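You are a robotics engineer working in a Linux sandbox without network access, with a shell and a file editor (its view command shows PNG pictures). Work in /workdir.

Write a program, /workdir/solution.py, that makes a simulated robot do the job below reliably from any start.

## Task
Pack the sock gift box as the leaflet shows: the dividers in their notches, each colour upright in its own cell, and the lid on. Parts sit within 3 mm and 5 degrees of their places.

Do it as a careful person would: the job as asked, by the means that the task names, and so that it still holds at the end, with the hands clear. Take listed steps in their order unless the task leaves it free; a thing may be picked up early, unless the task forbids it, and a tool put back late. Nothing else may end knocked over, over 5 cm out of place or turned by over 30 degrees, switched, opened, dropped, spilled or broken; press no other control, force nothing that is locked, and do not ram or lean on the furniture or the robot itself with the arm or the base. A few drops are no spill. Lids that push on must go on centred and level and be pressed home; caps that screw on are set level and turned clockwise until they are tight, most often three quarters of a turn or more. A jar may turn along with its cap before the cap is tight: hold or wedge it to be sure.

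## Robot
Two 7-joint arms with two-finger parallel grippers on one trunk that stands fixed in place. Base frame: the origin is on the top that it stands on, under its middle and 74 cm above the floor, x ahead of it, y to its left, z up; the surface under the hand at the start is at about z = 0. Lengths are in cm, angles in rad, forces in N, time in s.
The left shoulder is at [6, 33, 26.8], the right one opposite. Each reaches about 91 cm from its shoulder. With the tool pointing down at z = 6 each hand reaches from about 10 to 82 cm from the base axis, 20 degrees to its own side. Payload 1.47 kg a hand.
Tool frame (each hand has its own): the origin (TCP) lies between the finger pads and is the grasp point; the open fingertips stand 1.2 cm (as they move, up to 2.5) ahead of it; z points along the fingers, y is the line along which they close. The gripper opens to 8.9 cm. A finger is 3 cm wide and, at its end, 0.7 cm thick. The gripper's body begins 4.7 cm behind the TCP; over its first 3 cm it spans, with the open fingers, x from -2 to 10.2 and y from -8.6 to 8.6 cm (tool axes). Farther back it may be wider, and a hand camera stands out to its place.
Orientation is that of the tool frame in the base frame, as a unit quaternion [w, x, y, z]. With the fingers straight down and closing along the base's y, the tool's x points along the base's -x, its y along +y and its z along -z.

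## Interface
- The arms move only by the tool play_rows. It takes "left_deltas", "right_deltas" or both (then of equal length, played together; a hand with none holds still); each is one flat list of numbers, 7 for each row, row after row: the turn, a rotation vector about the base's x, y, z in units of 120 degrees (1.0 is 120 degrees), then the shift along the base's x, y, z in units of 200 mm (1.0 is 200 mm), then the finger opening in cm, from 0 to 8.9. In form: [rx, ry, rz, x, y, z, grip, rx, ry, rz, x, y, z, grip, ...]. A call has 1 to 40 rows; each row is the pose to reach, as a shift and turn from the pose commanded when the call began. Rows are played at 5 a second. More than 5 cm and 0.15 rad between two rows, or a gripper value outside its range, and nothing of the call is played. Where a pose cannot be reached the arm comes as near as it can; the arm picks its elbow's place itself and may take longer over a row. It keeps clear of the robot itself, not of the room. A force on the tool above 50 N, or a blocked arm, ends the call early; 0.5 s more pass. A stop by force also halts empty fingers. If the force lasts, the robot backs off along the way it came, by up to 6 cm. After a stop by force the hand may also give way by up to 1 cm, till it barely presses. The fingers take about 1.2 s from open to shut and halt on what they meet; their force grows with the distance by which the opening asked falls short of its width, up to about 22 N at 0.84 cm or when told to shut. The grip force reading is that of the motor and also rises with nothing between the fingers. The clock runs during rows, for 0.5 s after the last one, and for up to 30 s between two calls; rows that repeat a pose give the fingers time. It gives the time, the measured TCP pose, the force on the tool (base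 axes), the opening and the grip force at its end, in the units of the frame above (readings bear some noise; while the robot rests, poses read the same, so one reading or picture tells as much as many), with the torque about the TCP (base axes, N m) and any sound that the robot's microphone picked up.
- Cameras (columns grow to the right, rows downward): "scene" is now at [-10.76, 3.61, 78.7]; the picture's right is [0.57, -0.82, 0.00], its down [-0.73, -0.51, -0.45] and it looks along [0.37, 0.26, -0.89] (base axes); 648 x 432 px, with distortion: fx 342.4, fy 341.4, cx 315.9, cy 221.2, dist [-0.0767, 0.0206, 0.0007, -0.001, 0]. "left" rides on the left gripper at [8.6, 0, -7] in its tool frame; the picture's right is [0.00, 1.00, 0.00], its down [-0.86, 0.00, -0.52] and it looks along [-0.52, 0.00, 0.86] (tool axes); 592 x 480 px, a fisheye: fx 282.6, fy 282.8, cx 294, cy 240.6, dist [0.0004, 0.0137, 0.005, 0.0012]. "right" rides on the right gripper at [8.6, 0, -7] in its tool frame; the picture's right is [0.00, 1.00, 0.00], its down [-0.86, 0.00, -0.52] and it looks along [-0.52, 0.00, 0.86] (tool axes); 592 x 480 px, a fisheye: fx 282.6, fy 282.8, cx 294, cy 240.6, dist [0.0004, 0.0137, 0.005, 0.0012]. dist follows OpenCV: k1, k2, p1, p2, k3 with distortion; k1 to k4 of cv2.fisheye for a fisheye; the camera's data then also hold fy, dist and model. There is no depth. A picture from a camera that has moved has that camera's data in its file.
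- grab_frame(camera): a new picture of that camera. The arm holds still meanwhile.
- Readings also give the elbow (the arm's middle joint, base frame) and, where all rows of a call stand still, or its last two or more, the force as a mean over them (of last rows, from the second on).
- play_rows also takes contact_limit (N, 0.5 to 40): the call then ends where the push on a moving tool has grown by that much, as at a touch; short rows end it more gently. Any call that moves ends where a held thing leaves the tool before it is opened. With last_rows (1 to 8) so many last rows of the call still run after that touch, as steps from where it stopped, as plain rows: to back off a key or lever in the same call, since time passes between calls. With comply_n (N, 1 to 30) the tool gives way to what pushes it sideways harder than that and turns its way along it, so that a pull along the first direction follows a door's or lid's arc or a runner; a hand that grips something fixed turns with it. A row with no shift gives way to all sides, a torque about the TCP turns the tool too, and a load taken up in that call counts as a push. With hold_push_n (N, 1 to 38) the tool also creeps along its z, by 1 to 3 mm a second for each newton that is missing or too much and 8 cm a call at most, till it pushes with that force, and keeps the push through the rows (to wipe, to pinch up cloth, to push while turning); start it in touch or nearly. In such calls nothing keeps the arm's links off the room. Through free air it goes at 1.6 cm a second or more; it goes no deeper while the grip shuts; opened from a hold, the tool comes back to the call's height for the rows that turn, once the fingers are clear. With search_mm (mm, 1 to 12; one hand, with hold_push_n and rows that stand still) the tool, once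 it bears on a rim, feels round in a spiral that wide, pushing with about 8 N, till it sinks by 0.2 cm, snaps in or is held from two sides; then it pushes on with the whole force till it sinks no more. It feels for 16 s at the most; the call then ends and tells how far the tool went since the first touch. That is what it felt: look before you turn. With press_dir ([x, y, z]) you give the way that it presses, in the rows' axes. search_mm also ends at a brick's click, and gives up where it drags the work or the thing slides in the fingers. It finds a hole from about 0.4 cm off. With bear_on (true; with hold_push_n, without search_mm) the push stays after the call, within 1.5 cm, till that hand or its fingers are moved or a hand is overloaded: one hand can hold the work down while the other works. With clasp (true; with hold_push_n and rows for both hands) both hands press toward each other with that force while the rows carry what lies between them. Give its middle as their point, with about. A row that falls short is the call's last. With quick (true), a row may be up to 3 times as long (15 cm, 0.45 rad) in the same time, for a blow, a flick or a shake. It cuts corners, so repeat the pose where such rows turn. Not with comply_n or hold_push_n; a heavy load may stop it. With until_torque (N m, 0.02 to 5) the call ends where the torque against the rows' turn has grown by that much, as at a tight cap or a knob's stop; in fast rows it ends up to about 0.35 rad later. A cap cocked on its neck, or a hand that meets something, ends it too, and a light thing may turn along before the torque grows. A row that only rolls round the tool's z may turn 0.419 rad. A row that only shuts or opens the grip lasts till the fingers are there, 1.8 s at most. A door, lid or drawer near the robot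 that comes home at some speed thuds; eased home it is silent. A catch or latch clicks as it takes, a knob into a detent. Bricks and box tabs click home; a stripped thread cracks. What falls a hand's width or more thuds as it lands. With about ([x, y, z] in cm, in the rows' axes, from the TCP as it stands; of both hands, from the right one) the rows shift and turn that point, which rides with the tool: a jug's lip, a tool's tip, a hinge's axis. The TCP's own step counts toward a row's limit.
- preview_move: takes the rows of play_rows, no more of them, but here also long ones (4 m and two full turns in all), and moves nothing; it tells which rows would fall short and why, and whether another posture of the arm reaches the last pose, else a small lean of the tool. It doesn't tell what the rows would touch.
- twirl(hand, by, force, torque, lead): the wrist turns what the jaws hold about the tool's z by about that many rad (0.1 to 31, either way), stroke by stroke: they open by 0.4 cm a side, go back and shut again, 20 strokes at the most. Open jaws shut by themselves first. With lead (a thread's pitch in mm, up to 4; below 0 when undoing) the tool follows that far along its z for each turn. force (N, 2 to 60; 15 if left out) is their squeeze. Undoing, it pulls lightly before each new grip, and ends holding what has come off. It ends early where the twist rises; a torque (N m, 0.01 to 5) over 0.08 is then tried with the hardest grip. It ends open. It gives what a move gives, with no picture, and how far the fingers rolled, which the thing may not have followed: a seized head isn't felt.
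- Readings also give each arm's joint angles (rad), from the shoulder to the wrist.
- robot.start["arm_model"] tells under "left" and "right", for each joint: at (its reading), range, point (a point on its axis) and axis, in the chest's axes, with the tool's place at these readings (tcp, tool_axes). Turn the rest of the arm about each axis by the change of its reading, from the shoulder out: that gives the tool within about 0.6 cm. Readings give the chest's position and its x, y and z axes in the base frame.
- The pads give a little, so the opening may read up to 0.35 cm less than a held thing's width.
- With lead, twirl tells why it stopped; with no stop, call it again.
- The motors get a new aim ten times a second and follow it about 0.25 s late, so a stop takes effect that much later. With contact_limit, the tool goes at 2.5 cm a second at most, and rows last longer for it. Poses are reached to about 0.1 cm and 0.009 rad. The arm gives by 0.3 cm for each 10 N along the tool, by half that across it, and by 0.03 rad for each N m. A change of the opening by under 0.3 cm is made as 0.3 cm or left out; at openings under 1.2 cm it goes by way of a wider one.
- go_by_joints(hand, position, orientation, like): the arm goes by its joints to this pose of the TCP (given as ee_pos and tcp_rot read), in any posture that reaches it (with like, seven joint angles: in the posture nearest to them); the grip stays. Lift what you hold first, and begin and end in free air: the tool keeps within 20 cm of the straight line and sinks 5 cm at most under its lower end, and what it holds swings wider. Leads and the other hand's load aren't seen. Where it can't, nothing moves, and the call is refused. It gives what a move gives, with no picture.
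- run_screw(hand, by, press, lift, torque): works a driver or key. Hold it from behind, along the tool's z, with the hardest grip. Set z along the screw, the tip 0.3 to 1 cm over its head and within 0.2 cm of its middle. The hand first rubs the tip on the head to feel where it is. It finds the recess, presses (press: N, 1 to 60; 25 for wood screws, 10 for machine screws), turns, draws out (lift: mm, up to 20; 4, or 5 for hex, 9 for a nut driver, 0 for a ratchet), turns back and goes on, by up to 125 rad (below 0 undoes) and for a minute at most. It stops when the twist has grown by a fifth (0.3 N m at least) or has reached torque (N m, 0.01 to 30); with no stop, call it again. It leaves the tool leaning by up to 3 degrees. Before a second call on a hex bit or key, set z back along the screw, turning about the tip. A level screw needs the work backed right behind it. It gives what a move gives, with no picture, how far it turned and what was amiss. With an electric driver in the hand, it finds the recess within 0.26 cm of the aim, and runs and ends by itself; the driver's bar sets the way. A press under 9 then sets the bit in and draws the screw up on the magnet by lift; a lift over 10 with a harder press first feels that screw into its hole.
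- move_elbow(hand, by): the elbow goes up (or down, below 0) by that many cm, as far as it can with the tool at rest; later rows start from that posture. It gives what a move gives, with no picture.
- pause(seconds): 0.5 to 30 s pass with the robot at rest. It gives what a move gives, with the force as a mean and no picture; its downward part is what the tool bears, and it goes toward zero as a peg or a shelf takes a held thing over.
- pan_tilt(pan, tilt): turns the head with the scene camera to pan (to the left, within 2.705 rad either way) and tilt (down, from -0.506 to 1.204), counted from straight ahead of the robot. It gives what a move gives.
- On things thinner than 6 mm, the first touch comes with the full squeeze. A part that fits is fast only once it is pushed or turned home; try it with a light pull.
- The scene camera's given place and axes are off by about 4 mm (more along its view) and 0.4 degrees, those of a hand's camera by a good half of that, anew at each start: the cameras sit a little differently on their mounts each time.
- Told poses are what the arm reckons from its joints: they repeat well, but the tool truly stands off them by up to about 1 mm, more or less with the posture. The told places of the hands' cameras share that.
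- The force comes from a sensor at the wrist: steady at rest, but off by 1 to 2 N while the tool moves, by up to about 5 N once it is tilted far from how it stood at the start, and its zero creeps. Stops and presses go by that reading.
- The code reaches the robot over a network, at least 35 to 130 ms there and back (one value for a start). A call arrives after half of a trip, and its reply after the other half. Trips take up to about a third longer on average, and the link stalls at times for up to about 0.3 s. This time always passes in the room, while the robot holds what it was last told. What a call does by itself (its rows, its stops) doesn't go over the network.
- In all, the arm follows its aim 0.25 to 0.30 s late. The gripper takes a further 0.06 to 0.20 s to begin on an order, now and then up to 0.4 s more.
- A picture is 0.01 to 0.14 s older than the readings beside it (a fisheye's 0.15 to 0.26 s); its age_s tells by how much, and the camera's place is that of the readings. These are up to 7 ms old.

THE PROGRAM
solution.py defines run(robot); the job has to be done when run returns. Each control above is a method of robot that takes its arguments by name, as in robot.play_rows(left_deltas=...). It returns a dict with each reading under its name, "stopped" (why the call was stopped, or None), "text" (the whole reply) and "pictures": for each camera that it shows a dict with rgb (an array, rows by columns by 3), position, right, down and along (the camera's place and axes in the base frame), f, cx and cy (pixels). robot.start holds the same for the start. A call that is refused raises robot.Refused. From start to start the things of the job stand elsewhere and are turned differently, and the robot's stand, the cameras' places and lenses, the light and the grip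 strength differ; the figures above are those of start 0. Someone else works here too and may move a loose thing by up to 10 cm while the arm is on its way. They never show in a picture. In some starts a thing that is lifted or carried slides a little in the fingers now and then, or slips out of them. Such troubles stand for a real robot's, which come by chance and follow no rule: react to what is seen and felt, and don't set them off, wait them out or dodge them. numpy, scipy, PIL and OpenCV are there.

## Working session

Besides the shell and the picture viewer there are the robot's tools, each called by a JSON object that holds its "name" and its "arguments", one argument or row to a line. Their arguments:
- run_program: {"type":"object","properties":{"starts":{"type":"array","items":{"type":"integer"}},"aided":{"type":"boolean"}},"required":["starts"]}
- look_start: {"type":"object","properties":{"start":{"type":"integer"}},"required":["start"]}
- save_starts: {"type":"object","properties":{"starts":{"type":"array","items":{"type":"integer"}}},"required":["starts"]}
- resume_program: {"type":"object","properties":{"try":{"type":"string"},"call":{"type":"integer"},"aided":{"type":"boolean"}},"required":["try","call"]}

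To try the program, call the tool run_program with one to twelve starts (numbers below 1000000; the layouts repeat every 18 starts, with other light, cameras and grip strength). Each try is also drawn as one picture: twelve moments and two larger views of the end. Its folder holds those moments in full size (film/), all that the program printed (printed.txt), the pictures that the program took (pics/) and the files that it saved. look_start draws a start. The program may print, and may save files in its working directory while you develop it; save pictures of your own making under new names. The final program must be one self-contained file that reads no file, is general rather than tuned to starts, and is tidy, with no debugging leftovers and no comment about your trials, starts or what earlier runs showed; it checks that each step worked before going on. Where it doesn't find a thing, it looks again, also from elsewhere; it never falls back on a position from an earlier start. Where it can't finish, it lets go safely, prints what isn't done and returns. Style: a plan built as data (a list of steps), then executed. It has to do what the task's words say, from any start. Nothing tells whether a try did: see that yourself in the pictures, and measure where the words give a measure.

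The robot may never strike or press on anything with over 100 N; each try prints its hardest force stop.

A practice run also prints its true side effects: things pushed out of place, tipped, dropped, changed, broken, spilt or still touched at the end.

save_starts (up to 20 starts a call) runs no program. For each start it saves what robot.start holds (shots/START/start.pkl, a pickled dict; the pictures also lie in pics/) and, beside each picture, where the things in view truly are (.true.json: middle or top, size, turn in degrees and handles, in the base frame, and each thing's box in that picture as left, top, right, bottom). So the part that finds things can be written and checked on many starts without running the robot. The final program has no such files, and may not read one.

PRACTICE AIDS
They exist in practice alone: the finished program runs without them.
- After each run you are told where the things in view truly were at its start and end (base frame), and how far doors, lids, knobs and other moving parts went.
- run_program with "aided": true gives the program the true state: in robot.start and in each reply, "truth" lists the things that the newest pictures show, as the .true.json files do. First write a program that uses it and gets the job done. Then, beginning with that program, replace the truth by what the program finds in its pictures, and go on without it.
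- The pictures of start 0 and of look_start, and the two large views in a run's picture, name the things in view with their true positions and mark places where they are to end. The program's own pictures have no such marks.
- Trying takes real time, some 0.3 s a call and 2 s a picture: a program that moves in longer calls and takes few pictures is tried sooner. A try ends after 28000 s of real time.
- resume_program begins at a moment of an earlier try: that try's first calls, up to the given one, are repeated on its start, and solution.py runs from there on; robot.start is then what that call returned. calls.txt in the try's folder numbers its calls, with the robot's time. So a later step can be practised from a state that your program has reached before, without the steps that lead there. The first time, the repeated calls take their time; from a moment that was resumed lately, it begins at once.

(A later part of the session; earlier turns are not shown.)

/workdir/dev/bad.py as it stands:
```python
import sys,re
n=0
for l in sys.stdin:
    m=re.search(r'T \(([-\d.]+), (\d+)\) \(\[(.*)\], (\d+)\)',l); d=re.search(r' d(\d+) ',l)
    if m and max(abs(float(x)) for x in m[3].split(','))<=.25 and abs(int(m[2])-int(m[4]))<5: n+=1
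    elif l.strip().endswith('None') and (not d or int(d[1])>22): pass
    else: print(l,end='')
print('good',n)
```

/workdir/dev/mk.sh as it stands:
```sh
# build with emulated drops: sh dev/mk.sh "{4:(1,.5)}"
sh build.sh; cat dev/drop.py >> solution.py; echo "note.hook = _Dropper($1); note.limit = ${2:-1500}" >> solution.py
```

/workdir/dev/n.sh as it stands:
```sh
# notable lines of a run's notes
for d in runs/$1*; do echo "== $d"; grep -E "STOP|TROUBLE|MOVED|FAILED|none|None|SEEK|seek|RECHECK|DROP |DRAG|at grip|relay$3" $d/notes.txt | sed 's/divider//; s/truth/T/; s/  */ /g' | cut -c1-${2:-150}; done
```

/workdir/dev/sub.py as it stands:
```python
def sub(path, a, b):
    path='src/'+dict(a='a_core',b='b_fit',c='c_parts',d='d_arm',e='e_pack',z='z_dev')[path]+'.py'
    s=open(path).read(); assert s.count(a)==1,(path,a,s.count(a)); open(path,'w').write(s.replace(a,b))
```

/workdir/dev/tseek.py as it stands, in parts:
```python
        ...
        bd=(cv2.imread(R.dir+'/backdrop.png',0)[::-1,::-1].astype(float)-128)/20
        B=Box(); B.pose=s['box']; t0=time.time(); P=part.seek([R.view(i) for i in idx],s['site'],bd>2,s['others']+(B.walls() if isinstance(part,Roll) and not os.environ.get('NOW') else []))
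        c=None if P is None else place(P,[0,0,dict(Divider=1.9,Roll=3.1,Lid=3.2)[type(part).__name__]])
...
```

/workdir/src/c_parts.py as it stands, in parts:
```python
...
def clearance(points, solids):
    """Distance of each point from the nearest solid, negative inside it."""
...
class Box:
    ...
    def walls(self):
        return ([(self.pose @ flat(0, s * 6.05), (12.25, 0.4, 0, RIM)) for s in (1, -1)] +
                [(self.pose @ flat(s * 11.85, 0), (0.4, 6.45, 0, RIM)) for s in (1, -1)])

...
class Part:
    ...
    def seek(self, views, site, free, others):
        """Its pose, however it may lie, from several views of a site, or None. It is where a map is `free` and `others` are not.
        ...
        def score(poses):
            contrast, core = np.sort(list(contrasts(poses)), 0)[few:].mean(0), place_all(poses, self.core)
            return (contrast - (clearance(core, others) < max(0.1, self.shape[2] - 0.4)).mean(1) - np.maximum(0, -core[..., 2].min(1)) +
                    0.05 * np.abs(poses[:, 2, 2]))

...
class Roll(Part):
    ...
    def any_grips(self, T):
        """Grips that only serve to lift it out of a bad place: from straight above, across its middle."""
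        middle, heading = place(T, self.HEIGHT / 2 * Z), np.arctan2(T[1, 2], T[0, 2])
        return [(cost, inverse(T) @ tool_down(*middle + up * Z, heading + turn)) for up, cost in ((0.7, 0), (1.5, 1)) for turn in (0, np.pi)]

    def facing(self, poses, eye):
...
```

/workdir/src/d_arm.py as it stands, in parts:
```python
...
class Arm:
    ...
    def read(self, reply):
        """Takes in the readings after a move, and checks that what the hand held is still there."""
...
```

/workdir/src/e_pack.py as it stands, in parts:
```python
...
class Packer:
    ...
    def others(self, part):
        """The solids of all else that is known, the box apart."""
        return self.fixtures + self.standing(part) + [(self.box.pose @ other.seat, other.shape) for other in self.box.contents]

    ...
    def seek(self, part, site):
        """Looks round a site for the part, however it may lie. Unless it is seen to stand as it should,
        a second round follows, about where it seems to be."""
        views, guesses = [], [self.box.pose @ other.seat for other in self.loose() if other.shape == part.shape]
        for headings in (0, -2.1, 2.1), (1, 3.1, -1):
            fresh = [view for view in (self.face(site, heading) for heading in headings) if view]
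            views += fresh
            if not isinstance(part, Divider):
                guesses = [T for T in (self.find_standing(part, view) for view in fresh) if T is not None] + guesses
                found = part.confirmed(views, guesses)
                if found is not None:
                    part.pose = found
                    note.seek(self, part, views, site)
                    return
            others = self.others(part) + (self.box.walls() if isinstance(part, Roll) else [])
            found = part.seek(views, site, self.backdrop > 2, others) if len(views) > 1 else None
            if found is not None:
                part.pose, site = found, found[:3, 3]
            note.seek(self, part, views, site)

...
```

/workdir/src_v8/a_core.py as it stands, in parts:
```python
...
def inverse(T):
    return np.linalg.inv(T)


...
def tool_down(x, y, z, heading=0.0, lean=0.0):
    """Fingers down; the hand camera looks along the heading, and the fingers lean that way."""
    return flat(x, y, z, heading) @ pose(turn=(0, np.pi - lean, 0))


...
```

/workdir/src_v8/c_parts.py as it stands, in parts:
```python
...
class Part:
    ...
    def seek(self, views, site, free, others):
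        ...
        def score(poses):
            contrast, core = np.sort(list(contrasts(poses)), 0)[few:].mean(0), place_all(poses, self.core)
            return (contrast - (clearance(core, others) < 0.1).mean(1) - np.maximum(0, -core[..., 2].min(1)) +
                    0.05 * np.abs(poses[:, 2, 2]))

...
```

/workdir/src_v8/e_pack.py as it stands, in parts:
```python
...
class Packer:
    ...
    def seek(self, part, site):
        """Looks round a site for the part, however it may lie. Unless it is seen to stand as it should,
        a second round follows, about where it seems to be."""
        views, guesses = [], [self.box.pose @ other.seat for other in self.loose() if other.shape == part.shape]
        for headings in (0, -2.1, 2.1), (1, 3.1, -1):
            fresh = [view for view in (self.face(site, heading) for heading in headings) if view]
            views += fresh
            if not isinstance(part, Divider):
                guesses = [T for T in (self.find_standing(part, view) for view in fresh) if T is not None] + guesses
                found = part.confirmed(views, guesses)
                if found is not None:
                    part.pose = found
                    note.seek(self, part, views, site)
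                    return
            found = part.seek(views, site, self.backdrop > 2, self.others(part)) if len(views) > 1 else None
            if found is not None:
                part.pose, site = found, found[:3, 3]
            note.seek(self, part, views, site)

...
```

```bash
cd /workdir; (SOL=out/old.py NOW=1 timeout 560 python dev/tseek.py '0[23]*' ROLL > out/o1.txt 2>&1 &); timeout 560 python dev/tseek.py '0[23]*' ROLL > out/o2.txt 2>&1; sleep 10; python dev/bad.py < out/o1.txt; python dev/bad.py < out/o2.txt
```

```text
2020 308 green 3 0.72 d3 T (2.4, 90) ([0.1, 0.3, 0.0], 90)
2022 189 orang 3 0.62 d8 T (3.5, 0) ([-0.3, -0.4, -0.7], 19)
2022 218 orang 3 0.56 d1 T (3.5, 0) ([0.0, 0.2, 0.5], 24)
2321 204 orang 3 0.62 d7 T (3.1, 0) ([0.0, -0.6, -0.8], 28)
2321 256 yello 3 0.66 d7 T (3.1, 0) ([-0.1, -0.1, 0.5], 11)
2321 331 white 3 0.74 d6 T (3.1, 0) ([-0.2, 0.1, 0.0], 13)
2321 382 blue 3 0.69 d7 T (3.1, 0) ([0.1, 0.1, -0.2], 15)
2322 195 orang 3 0.53 d9 T (5.4, 49) ([0.5, -0.1, -0.7], 48)
2322 267 yello 3 0.67 d7 T (3.1, 0) ([0.3, 0.1, -0.2], 16)
2322 362 blue 3 0.72 d1 T (5.6, 37) ([-0.0, -0.1, -0.5], 35)
2322 456 purpl 3 0.68 d6 T (3.1, 0) ([-0.0, -0.1, -0.6], 20)
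2322 496 white 3 0.76 d0 T (3.5, 0) ([-0.4, -0.7, 0.2], 26)
2323 184 red 3 0.67 d0 T (3.1, 0) ([0.5, 0.1, -0.3], 30)
2323 314 green 3 0.71 d4 T (3.1, 0) ([-0.7, -0.6, -0.1], 35)
2323 365 white 3 0.57 d18 T (3.1, 180) ([15.6, 24.7, 0.2], 39)
2323 407 white 3 0.76 d1 T (3.1, 180) ([-0.3, -0.1, 3.2], 5)
2323 438 white 3 0.77 d2 T (3.1, 180) ([-0.3, 0.3, 0.5], 7)
2323 469 white 3 0.75 d1 T (3.1, 180) ([-0.6, 0.7, 0.4], 25)
2438 221 yello 3 0.63 d10 T (3.1, 0) ([0.5, -0.6, -0.1], 30)
2444 333 purpl 3 0.69 d8 T (3.1, 0) ([-0.1, 0.0, -0.5], 15)
2445 190 orang 2 0.52 d7 T (3.1, 0) ([-1.3, -0.2, -0.5], 34)
2448 370 pink 3 0.73 d0 T (3.5, 0) ([-0.8, -0.3, -0.1], 25)
2448 425 purpl 3 0.68 d6 T (3.1, 0) ([-0.1, -0.0, 0.4], 15)
3362 227 red r 3 0.68 d4 T (3.1, 0) ([-0.5, 0.1, -0.6], 29)
3362 315 yello 3 0.65 d3 T (2.4, 90) ([0.1, -0.3, 0.0], 90)
3362 329 yello 6 0.67 d3 T (2.4, 90) ([0.2, -0.3, 0.0], 90)
3363 182 red r 3 0.63 d8 T (3.1, 0) ([-0.1, -0.3, 0.4], 12)
3363 215 red r 3 0.64 d1 T (3.5, 0) ([0.4, -1.9, 0.8], 69)
3363 314 red r 3 0.66 d1 T (3.5, 0) ([0.3, 0.6, -0.5], 31)
3363 597 yello 3 0.67 d1 T (3.1, 0) ([0.2, 0.5, 0.2], 23)
3363 649 green 3 0.72 d2 T (5.9, 44) ([0.1, -0.0, -0.7], 42)
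3363 663 green 6 0.78 d2 T (5.9, 44) ([0.1, 0.0, -0.7], 39)
3363 809 purpl 3 0.68 d7 T (3.1, 0) ([0.1, -1.1, 0.0], 39)
3363 881 yello 3 0.65 d0 T (3.5, 0) ([0.4, 0.1, 0.5], 31)
3364 187 red r 3 0.67 d0 T (3.1, 0) ([-0.0, -0.2, 0.3], 29)
3364 266 yello 3 0.69 d1 T (3.1, 0) ([-0.4, 0.3, -0.3], 32)
3364 387 pink  3 0.76 d7 T (3.1, 0) ([0.0, 1.0, 3.4], 25)
3364 440 purpl 3 0.69 d8 T (3.1, 0) ([0.0, -1.0, -0.2], 40)
3365 209 red r 3 0.65 d7 T (3.1, 0) ([-0.2, 0.0, -0.9], 21)
3365 332 white 3 0.78 d5 T (3.1, 0) ([-0.2, 0.4, 3.0], 17)
3365 379 blue  3 0.66 d1 T (3.1, 0) ([-0.2, -0.5, 2.9], 19)
3366 213 red r 3 0.67 d7 T (3.1, 0) ([0.3, -0.8, -0.5], 35)
3366 391 white 3 0.77 d0 T (3.1, 180) ([-0.4, 0.1, 3.6], 14)
3366 407 white 6 0.78 d0 T (3.1, 180) ([-0.6, 0.2, 3.7], 18)
3366 501 white 5 0.72 d0 T (3.1, 180) ([0.0, 0.1, 3.7], 5)
3366 535 white 3 0.73 d0 T (3.1, 180) ([0.1, 0.1, 4.1], 3)
3366 549 white 6 0.75 d0 T (3.1, 180) ([-0.6, -0.1, 3.3], 23)
3366 583 white 3 0.74 d2 T (3.1, 180) ([-0.3, 0.6, 0.5], 24)
3366 597 white 6 0.77 d0 T (3.1, 180) ([-0.6, 0.3, 3.5], 23)
3367 179 red r 3 0.67 d5 T (3.1, 0) ([-0.6, -0.1, 0.3], 32)
3367 217 red r 3 0.55 d11 T (5.6, 49) ([1.7, -14.6, -2.4], 63)
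3367 229 red r 6 0.62 d2 T (5.6, 49) ([-4.7, -5.0, -3.2], 90)
3367 311 orang 3 0.63 d1 T (3.1, 0) ([0.3, -0.0, 0.3], 30)
3367 418 white 3 0.85 d3 T (2.4, 90) ([-0.1, -0.3, 0.0], 90)
3368 185 red r 3 0.65 d10 T (3.1, 0) ([0.0, -0.9, -0.6], 28)
3368 303 green 3 0.70 d7 T (3.1, 0) ([-0.8, 0.7, -0.0], 38)
3368 360 white 3 0.76 d0 T (3.1, 0) ([-0.0, 0.3, 3.3], 6)
3368 454 purpl 3 0.70 d10 T (3.1, 0) ([0.5, -0.8, -0.1], 34)
3369 229 yello 3 0.67 d7 T (3.1, 0) ([0.1, -0.0, 0.2], 14)
3370 197 orang 3 0.61 d8 T (3.1, 0) ([-0.2, -0.2, -0.7], 18)
3370 233 orang 2 0.67 d0 T (3.1, 0) ([-0.4, 0.6, -1.0], 33)
3370 286 yello 3 0.65 d0 T (3.1, 0) ([-0.8, 0.2, -1.2], 38)
3370 322 yello 3 0.66 d0 T (3.5, 0) ([0.3, 0.0, 0.7], 27)
3371 209 orang 3 0.52 d3 T (5.4, 58) ([-0.0, -0.7, -1.3], 65)
3371 224 orang 6 0.60 d2 T (5.4, 58) ([0.2, -0.0, -1.8], 59)
good 19
2020 264 green 3 0.52 d11 T (2.4, 90) ([0.0, -0.4, -0.3], 68)
2022 189 orang 3 0.62 d8 T (3.5, 0) ([-0.2, -0.3, -0.3], 17)
2022 218 orang 3 0.56 d1 T (3.5, 0) ([0.0, 0.2, 0.4], 24)
2023 422 white 3 0.55 d11 T (5.2, 50) ([15.7, 1.1, -0.7], 38)
2023 540 white 3 0.60 d2 T (5.2, 50) ([1.6, 0.0, 3.4], 7)
2321 204 orang 3 0.62 d7 T (3.1, 0) ([0.0, -0.6, -0.8], 28)
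2321 256 yello 3 0.66 d7 T (3.1, 0) ([-0.1, -0.1, 0.5], 11)
2321 331 white 3 0.74 d6 T (3.1, 0) ([-0.2, 0.1, 0.0], 13)
2321 382 blue 3 0.64 d7 T (3.1, 0) ([1.1, -0.8, -0.5], 40)
2322 195 orang 3 0.51 d9 T (5.4, 49) ([-0.0, -0.3, -0.8], 40)
2322 267 yello 3 0.67 d7 T (3.1, 0) ([0.3, 0.1, -0.2], 16)
2322 456 purpl 3 0.68 d6 T (3.1, 0) ([-0.0, -0.1, -0.6], 20)
2322 496 white 3 0.73 d0 T (3.5, 0) ([0.2, 0.1, 1.3], 15)
2323 184 red 3 0.67 d0 T (3.1, 0) ([0.5, 0.1, -0.3], 30)
2323 314 green 3 0.70 d4 T (3.1, 0) ([-0.7, 0.5, -0.1], 33)
2323 365 white 3 0.56 d18 T (3.1, 180) ([-0.4, 0.9, 3.2], 37)
2323 407 white 3 0.76 d1 T (3.1, 180) ([-0.3, -0.1, 3.3], 5)
2323 438 white 3 0.77 d2 T (3.1, 180) ([-0.4, 0.3, 3.8], 10)
2323 469 white 3 0.75 d1 T (3.1, 180) ([-0.6, 0.4, 4.0], 13)
2438 221 yello 3 0.63 d10 T (3.1, 0) ([0.5, -0.6, -0.1], 30)
2444 333 purpl 3 0.69 d8 T (3.1, 0) ([-0.1, 0.0, -0.5], 15)
2445 190 orang 2 0.52 d7 T (3.1, 0) ([-1.3, -0.2, -0.5], 34)
2448 370 pink 3 0.70 d0 T (3.5, 0) ([-0.3, 0.1, 4.0], 4)
2448 425 purpl 3 0.68 d6 T (3.1, 0) ([-0.1, -0.0, 0.4], 15)
3362 227 red r 3 0.68 d4 T (3.1, 0) ([-0.5, 0.1, -0.7], 29)
3362 315 yello 3 0.65 d3 T (2.4, 90) ([0.1, -0.3, 0.0], 90)
3362 329 yello 6 0.67 d3 T (2.4, 90) ([0.2, -0.3, 0.0], 90)
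3363 182 red r 3 0.63 d8 T (3.1, 0) ([0.1, -0.2, 0.5], 12)
3363 215 red r 3 0.64 d1 T (3.5, 0) ([0.4, -5.5, -0.7], 7)
3363 314 red r 3 0.64 d1 T (3.5, 0) ([-0.1, -6.3, -1.2], 7)
3363 597 yello 3 0.67 d1 T (3.1, 0) ([0.2, 0.5, 0.2], 23)
3363 649 green 3 0.69 d2 T (5.9, 44) ([0.0, 0.1, -0.3], 35)
3363 663 green 6 0.76 d2 T (5.9, 44) ([0.1, 0.1, -0.4], 34)
3363 809 purpl 3 0.68 d7 T (3.1, 0) ([0.1, -1.1, 0.0], 39)
3363 881 yello 3 0.62 d0 T (3.5, 0) ([0.0, -0.4, 0.6], 22)
3364 187 red r 3 0.67 d0 T (3.1, 0) ([-0.0, -0.2, 0.3], 29)
3364 266 yello 3 0.69 d1 T (3.1, 0) ([-0.4, 0.3, -0.3], 32)
3364 387 pink  3 0.76 d7 T (3.1, 0) ([0.0, 1.0, 3.4], 25)
3364 440 purpl 3 0.69 d8 T (3.1, 0) ([0.0, -1.0, -0.2], 40)
3365 209 red r 3 0.65 d7 T (3.1, 0) ([-0.2, 0.1, -1.0], 22)
3365 332 white 3 0.78 d5 T (3.1, 0) ([-0.2, 0.4, 3.0], 17)
3365 379 blue  3 0.66 d1 T (3.1, 0) ([-0.2, -0.5, 2.9], 19)
3366 213 red r 3 0.67 d7 T (3.1, 0) ([0.3, 0.2, -0.2], 18)
3366 391 white 3 0.74 d0 T (3.1, 180) ([-0.9, 0.3, 4.5], 18)
3366 407 white 6 0.73 d0 T (3.1, 180) ([-0.8, -0.2, 4.5], 18)
3366 501 white 5 0.67 d0 T (3.1, 180) ([-0.5, 0.2, 5.0], 10)
3366 535 white 3 0.72 d0 T (3.1, 180) ([-0.0, 0.2, 4.3], 5)
3366 549 white 6 0.73 d0 T (3.1, 180) ([-0.0, 0.5, 4.2], 11)
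3366 583 white 3 0.73 d2 T (3.1, 180) ([-0.2, 0.4, 0.6], 15)
3366 597 white 6 0.77 d0 T (3.1, 180) ([-0.6, 0.3, 3.6], 23)
3367 179 red r 3 0.67 d5 T (3.1, 0) ([0.1, 0.2, -0.4], 21)
3367 217 red r 3 0.47 d11 T (5.6, 49) ([-4.6, -6.8, -3.2], 1)
3367 229 red r 6 0.58 d2 T (5.6, 49) ([-4.2, -12.7, -3.0], 5)
3367 311 orang 3 0.63 d1 T (3.1, 0) ([0.3, -0.0, 0.3], 30)
3367 418 white 3 0.85 d3 T (2.4, 90) ([-0.1, -0.3, 0.0], 90)
3367 432 white 6 0.87 d3 T (2.4, 90) ([-0.1, -0.3, 0.0], 90)
3368 185 red r 3 0.65 d10 T (3.1, 0) ([0.0, -0.9, -0.6], 28)
3368 303 green 3 0.70 d7 T (3.1, 0) ([-0.8, 0.7, -0.0], 38)
3368 360 white 3 0.76 d0 T (3.1, 0) ([-0.0, 0.2, 3.2], 6)
3368 454 purpl 3 0.70 d10 T (3.1, 0) ([0.5, -0.8, -0.1], 34)
3369 229 yello 3 0.52 d7 T (3.1, 0) ([-0.7, 1.3, 5.5], 20)
3370 197 orang 3 0.61 d8 T (3.1, 0) ([-0.2, -0.2, -0.7], 18)
3370 233 orang 2 0.67 d0 T (3.1, 0) ([-0.4, 0.6, -0.9], 33)
3370 286 yello 3 0.65 d0 T (3.1, 0) ([-0.8, 0.2, -1.2], 38)
3370 322 yello 3 0.64 d0 T (3.5, 0) ([-0.1, -0.2, 0.9], 25)
3371 209 orang 3 0.49 d3 T (5.4, 58) ([0.2, -0.5, -1.0], 37)
3371 224 orang 6 0.51 d2 T (5.4, 58) ([0.2, -0.5, -1.1], 37)
good 17
```

```bash
cd /workdir; python - <<'E'
exec(open('dev/sub.py').read())
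sub('c','''(clearance(core, others) < max(0.1, self.shape[2] - 0.4)).mean(1)''','''(clearance(core, others) < 0.1).mean(1)''')
sub('e','''            others = self.others(part) + (self.box.walls() if isinstance(part, Roll) else [])
            found = part.seek(views, site, self.backdrop > 2, others) if len(views) > 1 else None''','''            found = part.seek(views, site, self.backdrop > 2, self.others(part)) if len(views) > 1 else None''')
sub('c','''        return [(cost, inverse(T) @ tool_down(*middle + up * Z, heading + turn)) for up, cost in ((0.7, 0), (1.5, 1)) for turn in (0, np.pi)]
''','''        return [(2 * k, inverse(T) @ tool_down(*middle + up * Z, heading + turn)) for k, up in enumerate((0.7, 1.5, 2.3)) for turn in (0, np.pi)]
''')
s=open('dev/tseek.py').read().replace("+(B.walls() if isinstance(part,Roll) and not os.environ.get('NOW') else [])","")
open('dev/tseek.py','w').write(s)
E
sh dev/mk.sh "[(range(4,12),3,.3),([12],1,.4)]" 1500; cat dev/mkd.sh
```

```text
sh dev/mk.sh "$1" $2
cat >> solution.py <<'F'
_pack = Packer.pack
def _only_dividers(s, part):
    if isinstance(part, Divider): return _pack(s, part)
Packer.pack = _only_dividers; Packer.recheck = lambda s: None
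F
python -c "import ast;ast.parse(open('solution.py').read())"
```

{"name": "run_program", "arguments": {
  "starts": [62,63,67,69,70,71],
  "aided": true
}}

```text
start 62: the program ran to its end; ended at 1079 s after 522 calls; force stops 0; side effects: none; picture: runs/035_start62/film.png
truly, at the start (base frame, cm): sock box middle [25.2, 23.9, 2.2], turned -90.0 degrees; long divider middle [24.5, 52.2, 3.1], turned -111.0 degrees; short divider middle [15.0, 55.8, 3.1], turned -111.0 degrees; short divider middle [18.2, 54.6, 3.1], turned -111.0 degrees; short divider middle [21.4, 53.4, 3.1], turned -111.0 degrees; red sock roll middle [36.5, -10.5, 3.1], turned -94.0 degrees; orange sock roll middle [17.3, -13.4, 3.1], turned -69.0 degrees; yellow sock roll middle [43.8, -1.4, 3.1], turned -4.0 degrees; green sock roll middle [11.9, 10.5, 3.1], turned 69.0 degrees; white sock roll middle [24.5, 6.5, 3.1], turned 94.0 degrees; blue sock roll middle [44.4, 12.5, 3.1], turned 119.0 degrees; pink sock roll middle [32.2, 6.7, 3.1], turned -173.0 degrees; purple sock roll middle [26.7, -4.9, 3.1], turned -97.0 degrees; sock box lid middle [40.9, 31.9, 3.2], turned -87.0 degrees; leaflet middle [60.6, 18.8, 13.3], turned -89.0 degrees; slotted block middle [19.8, 54.0, 1.2], turned -111.0 degrees
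truly, at the end (base frame, cm): sock box middle [24.1, 24.1, 2.2], turned -90.0 degrees; long divider middle [24.1, 24.1, 2.3], turned 90.0 degrees; short divider middle [24.1, 29.8, 2.3], turned 180.0 degrees; short divider middle [24.1, 24.1, 2.3], turned 180.0 degrees; short divider middle [24.1, 18.2, 2.3], turned -180.0 degrees; red sock roll middle [26.8, 32.6, 3.5], turned -78.0 degrees; orange sock roll middle [27.0, 26.9, 3.5], turned -39.0 degrees; yellow sock roll middle [26.9, 21.2, 3.5], turned -34.0 degrees; green sock roll middle [26.9, 15.4, 3.5], turned 53.0 degrees; white sock roll middle [21.3, 32.8, 3.5], turned 124.0 degrees; blue sock roll middle [21.2, 27.0, 3.5], turned 167.0 degrees; pink sock roll middle [21.0, 21.2, 3.5], turned -159.0 degrees; purple sock roll middle [21.1, 15.4, 3.5], turned -64.0 degrees; sock box lid middle [24.1, 24.0, 6.2], turned -90.0 degrees; slotted block middle [19.7, 54.0, 1.2], turned -111.0 degrees; taped stock carton middle [58.0, -26.0, 6.5], turned -88.0 degrees
The box is packed and closed.
cpu 48

start 63: the program ran to its end; ended at 716 s after 402 calls; force stops 0; side effects: none; picture: runs/035_start63/film.png
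truly, at the start (base frame, cm): sock box middle [24.8, 21.5, 2.2], turned -92.0 degrees; long divider middle [33.2, 49.3, 3.1], turned -117.0 degrees; short divider middle [24.0, 53.9, 3.1], turned -117.0 degrees; short divider middle [27.1, 52.3, 3.1], turned -117.0 degrees; short divider middle [30.1, 50.8, 3.1], turned -117.0 degrees; red sock roll middle [30.3, -16.5, 3.1], turned -116.0 degrees; orange sock roll middle [19.0, -14.9, 3.1], turned -44.0 degrees; yellow sock roll middle [38.8, -6.8, 3.1], turned 6.0 degrees; green sock roll middle [21.8, 3.0, 3.1], turned 62.0 degrees; white sock roll middle [30.0, 1.5, 3.1], turned 98.0 degrees; blue sock roll middle [41.7, 1.5, 3.1], turned 149.0 degrees; pink sock roll middle [18.4, -6.0, 3.1], turned -131.0 degrees; purple sock roll middle [27.7, -7.8, 3.1], turned -108.0 degrees; sock box lid middle [41.8, 19.9, 3.2], turned -83.0 degrees; leaflet middle [62.6, 18.1, 13.3], turned -90.0 degrees; slotted block middle [28.6, 51.6, 1.2], turned -117.0 degrees
truly, at the end (base frame, cm): sock box middle [23.4, 21.2, 2.2], turned -92.0 degrees; long divider middle [23.4, 21.2, 2.3], turned -92.0 degrees; short divider middle [23.6, 27.0, 2.3], turned 178.0 degrees; short divider middle [23.4, 21.2, 2.3], turned 178.0 degrees; short divider middle [23.2, 15.3, 2.3], turned 178.0 degrees; red sock roll middle [35.4, -0.5, 2.4], turned -120.0 degrees; orange sock roll middle [19.0, -14.9, 3.1], turned -44.0 degrees; yellow sock roll middle [38.9, -6.9, 3.1], turned 7.0 degrees; green sock roll middle [21.8, 3.0, 3.1], turned 62.0 degrees; white sock roll middle [30.0, 1.5, 3.1], turned 98.0 degrees; blue sock roll middle [41.7, 1.5, 3.1], turned 149.0 degrees; pink sock roll middle [18.4, -6.0, 3.1], turned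 -131.0 degrees; purple sock roll middle [27.7, -7.8, 3.1], turned -108.0 degrees; sock box lid middle [41.8, 19.9, 3.2], turned -83.0 degrees; slotted block middle [28.8, 51.5, 1.2], turned -116.0 degrees; taped stock carton middle [58.0, -31.0, 6.5], turned -88.0 degrees
Stopped: no arm reaches the red roll and its place. Not done: stand the red roll in its cell; stand the orange roll in its cell; stand the yellow roll in its cell; stand the green roll in its cell; stand the white roll in its cell; stand the blue roll in its cell; stand the pink roll in its cell; stand the purple roll in its cell; check all rolls once more; put the lid on; take the hands clear.
cpu 81

start 67: the program ran to its end; ended at 1156 s after 530 calls; force stops 0; side effects: none; picture: runs/035_start67/film.png
truly, at the start (base frame, cm): sock box middle [25.5, 28.3, 2.2], turned -84.0 degrees; long divider middle [33.7, 56.6, 3.1], turned -84.0 degrees; short divider middle [23.5, 55.6, 3.1], turned -84.0 degrees; short divider middle [26.9, 55.9, 3.1], turned -84.0 degrees; short divider middle [30.3, 56.3, 3.1], turned -84.0 degrees; red sock roll middle [33.8, -10.5, 3.1], turned -83.0 degrees; orange sock roll middle [22.6, -9.6, 3.1], turned -13.0 degrees; yellow sock roll middle [41.2, -3.0, 3.1], turned 0.0 degrees; green sock roll middle [15.7, 5.6, 3.1], turned 81.0 degrees; white sock roll middle [26.4, 7.3, 3.1], turned 80.0 degrees; blue sock roll middle [40.1, 9.5, 3.1], turned 150.0 degrees; pink sock roll middle [18.7, -1.6, 3.1], turned 169.0 degrees; purple sock roll middle [32.9, -2.8, 3.1], turned -105.0 degrees; sock box lid middle [43.7, 28.2, 3.2], turned -90.0 degrees; slotted block middle [28.6, 56.1, 1.2], turned -84.0 degrees; leaflet middle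 [61.7, 25.1, 13.3], turned -91.0 degrees
truly, at the end (base frame, cm): sock box middle [24.5, 27.7, 2.2], turned -85.0 degrees; long divider middle [24.6, 27.8, 2.3], turned 95.0 degrees; short divider middle [24.6, 27.8, 2.3], turned -175.0 degrees; short divider middle [24.2, 33.5, 2.3], turned -175.0 degrees; short divider middle [25.0, 21.9, 2.3], turned -175.0 degrees; red sock roll middle [26.7, 36.7, 3.5], turned -48.0 degrees; orange sock roll middle [27.2, 30.9, 3.5], turned 6.0 degrees; yellow sock roll middle [27.7, 25.1, 3.5], turned 20.0 degrees; green sock roll middle [28.1, 19.4, 3.5], turned 71.0 degrees; white sock roll middle [20.8, 36.1, 3.5], turned 144.0 degrees; blue sock roll middle [34.9, 22.3, 3.7], turned 179.0 degrees; pink sock roll middle [18.7, -1.6, 3.1], turned 169.0 degrees; purple sock roll middle [32.9, -2.8, 3.1], turned -105.0 degrees; sock box lid middle [44.8, 28.4, 3.2], turned -88.0 degrees; slotted block middle [28.6, 56.1, 1.2], turned -84.0 degrees; taped stock carton middle [58.0, -26.0, 6.5], turned -88.0 degrees
Stopped: the blue roll is not where it was. Not done: stand the blue roll in its cell; stand the pink roll in its cell; stand the purple roll in its cell; check all rolls once more; put the lid on; take the hands clear.
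cpu 57

start 69: the program ran to its end; ended at 1176 s after 558 calls; force stops 0; side effects: none; picture: runs/035_start69/film.png
truly, at the start (base frame, cm): sock box middle [23.7, 19.5, 2.2], turned -86.0 degrees; long divider middle [21.2, 46.4, 3.1], turned -98.0 degrees; short divider middle [11.1, 47.9, 3.1], turned -98.0 degrees; short divider middle [14.5, 47.4, 3.1], turned -98.0 degrees; short divider middle [17.8, 46.9, 3.1], turned -98.0 degrees; red sock roll middle [33.9, -14.6, 3.1], turned -61.0 degrees; orange sock roll middle [8.2, -5.9, 3.1], turned -19.0 degrees; yellow sock roll middle [38.2, -6.6, 3.1], turned 3.0 degrees; green sock roll middle [21.4, 1.6, 3.1], turned 57.0 degrees; white sock roll middle [29.7, 2.5, 3.1], turned 95.0 degrees; blue sock roll middle [38.6, 5.9, 3.1], turned 166.0 degrees; pink sock roll middle [22.1, -10.2, 3.1], turned -175.0 degrees; purple sock roll middle [30.3, -6.0, 3.1], turned -116.0 degrees; sock box lid middle [41.0, 23.2, 3.2], turned -90.0 degrees; leaflet middle [61.3, 20.2, 13.3], turned -89.0 degrees; slotted block middle [16.2, 47.2, 1.2], turned -98.0 degrees
truly, at the end (base frame, cm): sock box middle [22.8, 19.1, 2.2], turned -87.0 degrees; long divider middle [22.8, 19.1, 2.3], turned -87.0 degrees; short divider middle [22.5, 24.8, 2.3], turned -177.0 degrees; short divider middle [23.1, 13.3, 2.3], turned -177.0 degrees; short divider middle [22.8, 19.1, 2.3], turned -177.0 degrees; red sock roll middle [25.2, 28.0, 3.5], turned -28.0 degrees; orange sock roll middle [25.6, 22.2, 3.5], turned -32.0 degrees; yellow sock roll middle [25.9, 16.3, 3.5], turned 54.0 degrees; green sock roll middle [26.2, 10.4, 3.5], turned 60.0 degrees; white sock roll middle [19.4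, 27.6, 3.5], turned 105.0 degrees; blue sock roll middle [19.8, 21.9, 3.5], turned -161.0 degrees; pink sock roll middle [20.1, 16.0, 3.5], turned -157.0 degrees; purple sock roll middle [20.4, 10.1, 3.5], turned -97.0 degrees; sock box lid middle [22.8, 19.0, 6.2], turned -87.0 degrees; slotted block middle [16.4, 47.1, 1.2], turned -99.0 degrees; taped stock carton middle [58.0, -31.0, 6.5], turned -88.0 degrees
Stopped: the box is not in sight. Not done: put the lid on; take the hands clear.
cpu 65

start 70: the program ran to its end; ended at 1016 s after 492 calls; force stops 0; side effects: none; picture: runs/035_start70/film.png
truly, at the start (base frame, cm): sock box middle [23.9, 20.1, 2.2], turned -91.0 degrees; long divider middle [27.1, 45.8, 3.1], turned -82.0 degrees; short divider middle [17.0, 44.4, 3.1], turned -82.0 degrees; short divider middle [20.4, 44.9, 3.1], turned -82.0 degrees; short divider middle [23.7, 45.4, 3.1], turned -82.0 degrees; red sock roll middle [32.9, -18.4, 3.1], turned -77.0 degrees; orange sock roll middle [13.2, -3.3, 3.1], turned -58.0 degrees; yellow sock roll middle [46.0, -7.0, 3.1], turned 30.0 degrees; green sock roll middle [8.9, 10.1, 3.1], turned 27.0 degrees; white sock roll middle [22.6, 2.5, 3.1], turned 117.0 degrees; blue sock roll middle [38.0, 1.5, 3.1], turned 145.0 degrees; pink sock roll middle [21.2, -7.4, 3.1], turned 161.0 degrees; purple sock roll middle [30.3, -8.1, 3.1], turned -118.0 degrees; sock box lid middle [41.2, 19.4, 3.2], turned -96.0 degrees; leaflet middle [61.1, 20.6, 13.3], turned -87.0 degrees; slotted block middle [22.0, 45.1, 1.2], turned -82.0 degrees
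truly, at the end (base frame, cm): sock box middle [22.9, 19.8, 2.2], turned -91.0 degrees; long divider middle [23.0, 19.8, 2.3], turned -91.0 degrees; short divider middle [23.0, 25.5, 2.3], turned 179.0 degrees; short divider middle [23.0, 19.8, 2.3], turned 179.0 degrees; short divider middle [22.9, 14.0, 2.3], turned 179.0 degrees; red sock roll middle [25.9, 28.5, 3.5], turned -32.0 degrees; orange sock roll middle [25.9, 22.6, 3.5], turned -12.0 degrees; yellow sock roll middle [25.8, 16.9, 3.5], turned 60.0 degrees; green sock roll middle [25.7, 11.1, 3.5], turned 26.0 degrees; white sock roll middle [20.1, 28.5, 3.5], turned 131.0 degrees; blue sock roll middle [20.1, 22.8, 3.5], turned 175.0 degrees; pink sock roll middle [20.0, 17.0, 3.5], turned 175.0 degrees; purple sock roll middle [20.0, 11.1, 3.5], turned -87.0 degrees; sock box lid middle [22.9, 19.7, 6.2], turned -91.0 degrees; slotted block middle [22.0, 45.1, 1.2], turned -82.0 degrees; taped stock carton middle [58.0, -31.0, 6.5], turned -88.0 degrees
The box is packed and closed.
cpu 44

start 71: the program ran to its end; ended at 1468 s after 667 calls; force stops 0; side effects: none; picture: runs/035_start71/film.png
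truly, at the start (base frame, cm): sock box middle [27.2, 18.9, 2.2], turned -89.0 degrees; long divider middle [35.8, 47.5, 3.1], turned -64.0 degrees; short divider middle [26.7, 42.9, 3.1], turned -64.0 degrees; short divider middle [29.7, 44.5, 3.1], turned -64.0 degrees; short divider middle [32.7, 46.0, 3.1], turned -64.0 degrees; red sock roll middle [30.3, -14.7, 3.1], turned -80.0 degrees; orange sock roll middle [13.0, -5.6, 3.1], turned -32.0 degrees; yellow sock roll middle [39.6, -7.0, 3.1], turned 3.0 degrees; green sock roll middle [16.0, 8.7, 3.1], turned 74.0 degrees; white sock roll middle [25.3, 1.6, 3.1], turned 84.0 degrees; blue sock roll middle [41.0, 0.5, 3.1], turned 174.0 degrees; pink sock roll middle [21.6, -9.0, 3.1], turned -172.0 degrees; purple sock roll middle [29.8, -7.0, 3.1], turned -118.0 degrees; sock box lid middle [42.5, 22.0, 3.2], turned -90.0 degrees; leaflet middle [60.7, 16.9, 13.3], turned -92.0 degrees; gift box middle [60.0, 71.0, 14.0], turned -82.0 degrees
truly, at the end (base frame, cm): sock box middle [26.3, 18.9, 2.2], turned -89.0 degrees; long divider middle [26.3, 18.9, 2.3], turned -89.0 degrees; short divider middle [26.2, 24.7, 2.3], turned -179.0 degrees; short divider middle [26.4, 13.2, 2.3], turned -179.0 degrees; short divider middle [26.4, 18.9, 2.3], turned -179.0 degrees; red sock roll middle [29.0, 27.6, 3.5], turned -10.0 degrees; orange sock roll middle [29.1, 22.0, 3.5], turned -47.0 degrees; yellow sock roll middle [29.3, 16.0, 3.5], turned 32.0 degrees; green sock roll middle [29.3, 10.3, 3.5], turned 36.0 degrees; white sock roll middle [23.2, 27.6, 3.5], turned 115.0 degrees; blue sock roll middle [39.3, 8.7, 6.7], turned -115.0 degrees; pink sock roll middle [21.6, -9.0, 3.1], turned -172.0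 degrees; purple sock roll middle [29.8, -7.0, 3.1], turned -118.0 degrees; sock box lid middle [44.3, 20.3, 3.2], turned -90.0 degrees; taped stock carton middle [58.0, -31.0, 6.5], turned -88.0 degrees; slotted block middle [31.4, 45.3, 1.2], turned -63.0 degrees
Stopped: the blue roll is not between the fingers as expected. Not done: stand the blue roll in its cell; stand the pink roll in its cell; stand the purple roll in its cell; check all rolls once more; put the lid on; take the hands clear.
cpu 74
```

```bash
cd /workdir; for s in 63 67 69 71; do sh dev/n.sh 035_start$s 170 "|SLIP| cost |LAY|DRAG" | tail -32 | cut -c1-150; done
```

```text
252 red roll right cost 1.1 
254 red roll right cost 1.1 
259 red roll left cost 1.1 after 3
262 red roll left cost 1.1 after 1
266 red roll right cost 1.2 after 1
275 red roll left cost 3.4 after 7
279 red roll right cost 2.3 after 1
291 red roll right cost 3.6 after 10
291 TROUBLE no arm reaches the red roll and its place
306 seek 0.62 14005 [0.57 0.78 0.36]
306 SEEK red roll [26.19 18.7 -1.08] (([26.37, 18.29, 1.99]), 8) T [([35.4, -0.5, 2.4], -120.0, 90)]
319 seek 0.68 27835 [0.81 0.39 0.05 0.79 0.27 0.69]
319 SEEK red roll [20.6 22.46 3.03] (([20.77, 25.5 , 3.65]), 79) T []
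321 LAY None
321 DRAG [0. 0.] left 0.7319090021316995
321 TROUBLE no arm reaches the red roll and its place
335 seek 0.61 16208 [0.74 0.56 0.45]
335 SEEK red roll [16.71 24.17 -0.43] (([19.41, 24.07, 1.09]), 61) T []
348 seek 0.61 25536 [0.46 0.66 0.32 0.06 0.56 0.58]
348 SEEK red roll [21.06 23.74 -0.88] (([20.73, 24.07, 2.19]), 9) T []
353 red roll right cost 1.1 after 1
356 red roll right cost 1.1 after 1
358 red roll right cost 1.1 
360 red roll right cost 1.1 
365 red roll left cost 1.1 after 3
368 red roll left cost 1.1 after 1
372 red roll right cost 1.2 after 1
381 red roll left cost 3.4 after 7
385 red roll right cost 2.3 after 1
397 red roll right cost 3.6 after 10
397 TROUBLE no arm reaches the red roll and its place
397 FAILED stand the red roll in its cell
321 DROP blue roll 1 5 [26.61, 26.3, 14.27]
322 SLIP blue roll right [26.61 26.3 14.27]
322 TROUBLE the blue roll slipped from the fingers
339 seek 0.69 3016 [0.59 0.63 0.74]
339 SEEK blue roll [33.42 21.95 0.46] (([35.11, 22.38, 3.02]), 34) T [([35.1, 22.5, 3.7], 176.0, 34)]
353 seek 0.73 5445 [0.56 0.63 0.73 0.72 0.56 0.68]
353 SEEK blue roll [33.5 22.18 0.43] (([35.11, 22.46, 3.06]), 32) T [([35.1, 22.5, 3.7], 176.0, 34)]
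357 blue roll right cost 1.9 
359 blue roll left cost 2.5 relay 
366 TROUBLE the grip on the blue roll was 5.0 cm wide
383 seek 0.69 3564 [0.83 0.52 0.59]
383 SEEK blue roll [37.71 22.05 0.43] (([36.3 , 22.34, 3.17]), 28) T [([34.9, 22.3, 3.7], 179.0, 28)]
397 SEEK blue roll [37.71 22.05 0.43] (([36.24, 22.47, 3.1 ]), 0) T [([34.9, 22.3, 3.7], 179.0, 28)]
401 blue roll right cost 3.1 
407 at grip None
407 TROUBLE the blue roll is not between the fingers as expected
424 seek 0.70 3659 [0.53 0.57 0.86]
424 SEEK blue roll [34.73 24.18 0.48] (([35.25, 22.96, 3.27]), 26) T [([34.9, 22.3, 3.7], 179.0, 28)]
438 SEEK blue roll [34.73 24.18 0.48] (([36.17, 22.64, 3.1 ]), 0) T [([34.9, 22.3, 3.7], 179.0, 28)]
442 blue roll right cost 3.2 
445 TROUBLE the blue roll is not where it was
462 seek 0.70 3683 [0.55 0.85 0.56]
462 SEEK blue roll [34.69 20.57 0.81] (([35.27, 21.87, 3.56]), 27) T [([34.9, 22.3, 3.7], 179.0, 28)]
476 SEEK blue roll [34.69 20.57 0.81] (([36.15, 22.64, 3.1 ]), 0) T [([34.9, 22.3, 3.7], 179.0, 28)]
480 blue roll right cost 3.2 
483 TROUBLE the blue roll is not where it was
500 seek 0.70 3688 [0.54 0.85 0.56]
500 SEEK blue roll [34.64 20.45 0.53] (([35.21, 21.72, 3.3 ]), 27) T [([34.9, 22.3, 3.7], 179.0, 28)]
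514 SEEK blue roll [34.64 20.45 0.53] (([36.18, 22.63, 3.1 ]), 0) T [([34.9, 22.3, 3.7], 179.0, 28)]
518 blue roll right cost 3.2 
521 TROUBLE the blue roll is not where it was
521 FAILED stand the blue roll in its cell
254 yellow roll right cost 1.4 
277 green roll right cost 1.1 after 2
299 white roll right cost 1.1 
307 DROP white roll 1 9 [19.51, 27.71, 14.27]
308 SLIP white roll right [19.51 27.71 14.27]
308 TROUBLE the white roll slipped from the fingers
328 SEEK white roll [19.51 27.71 14.27] (([19.95, 27.21, 3.5 ]), 0) T [([19.9, 27.2, 3.5], 105.0, 0)]
331 white roll right cost 2.2 
351 blue roll right cost 1.8 
372 pink roll right cost 1.8 
396 purple roll right cost 1.8 after 2
404 DROP purple roll 1 3 [24.22, 5.91, 14.29]
405 SLIP purple roll right [24.22 5.91 14.29]
405 TROUBLE the purple roll slipped from the fingers
422 SEEK purple roll [24.22 5.91 14.29] (([26.2 , -0.91, 3.1 ]), 0) T [([26.1, -0.8, 3.1], -114.0, 0)]
427 purple roll right cost 1.8 after 2
453 lid left cost 0.0 
461 DROP lid 1 6 [22.82, 19.19, 17.3]
462 SLIP lid left [22.82 19.19 17.3 ]
462 TROUBLE the lid slipped from the fingers
470 check None
481 seek 0.78 729 [0.43 0.9 0.89]
481 SEEK lid [28.42 19.09 3.26] (([30.07, 18.89, 6. ]), 31) T [([30.1, 18.9, 6.1], -97.0, 31)]
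494 seek 0.93 4651 [0.4 0.89 0.89 0.71 0.91 0.85]
494 SEEK lid [28.44 19.13 3.19] (([30.08, 18.93, 5.93]), 31) T [([30.1, 18.9, 6.1], -97.0, 31)]
498 lid left cost 2.2 
519 TROUBLE the box is not in sight
526 TROUBLE the box is not in sight
533 TROUBLE the box is not in sight
540 TROUBLE the box is not in sight
547 TROUBLE the box is not in sight
547 FAILED put the lid on
475 blue roll right cost 1.9 
483 DROP blue roll 1 6 [26.06, 19.74, 14.26]
484 SLIP blue roll right [26.06 19.74 14.26]
484 TROUBLE the blue roll slipped from the fingers
491 check None
502 seek 0.74 3407 [0.74 0.72 0.77]
502 SEEK blue roll [35.34 13.76 6.14] (([38.04, 12.25, 6.28]), 88) T [([37.7, 12.6, 6.7], 67.0, 89)]
516 seek 0.75 6552 [0.72 0.66 0.78 0.8 0.36 0.72]
516 SEEK blue roll [35.34 13.78 6.05] (([38.13, 12.44, 6.07]), 90) T [([37.7, 12.6, 6.7], 67.0, 89)]
520 blue roll right cost 0.5 relay 
534 TROUBLE the right arm finds no way into its posture
544 TROUBLE the right arm finds no way into its posture
567 seek 0.71 2089 [0.61 0.81 0.68]
567 SEEK blue roll [35.08 13.59 5.91] (([37.86, 12.39, 6.56]), 78) T [([37.7, 12.5, 6.7], 68.0, 89)]
581 seek 0.71 5979 [0.58 0.8 0.69 0.59 0.7 0.62]
581 SEEK blue roll [35.03 13.6 5.77] (([37.81, 12.4 , 6.44]), 77) T [([37.7, 12.5, 6.7], 68.0, 89)]
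585 blue roll right cost 1.1 relay 
590 at grip [0. 0. 6.2]
590 TROUBLE the blue roll is not between the fingers as expected
598 blue roll right cost 0.9 relay 
604 at grip [0. 0. 6.2]
604 TROUBLE the blue roll is not between the fingers as expected
615 blue roll left cost 3.5 relay after 1
615 DRAG [ 2. -11.] right 0.0
630 seek 0.65 1749 [0.67 0.73 0.54]
630 SEEK blue roll [36.55 10.1 5.8 ] (([39.24, 8.64, 6.31]), 81) T [([39.3, 8.7, 6.7], -115.0, 90)]
645 seek 0.70 4693 [0.54 0.83 0.52 0.48 0.81 0.62]
645 SEEK blue roll [41.82 7.39 6.17] (([39. , 8.68, 6.27]), 88) T [([39.3, 8.7, 6.7], -115.0, 90)]
649 blue roll right cost 0.3 relay 
655 at grip [0. 0. 6.2]
655 TROUBLE the blue roll is not between the fingers as expected
655 FAILED stand the blue roll in its cell
```

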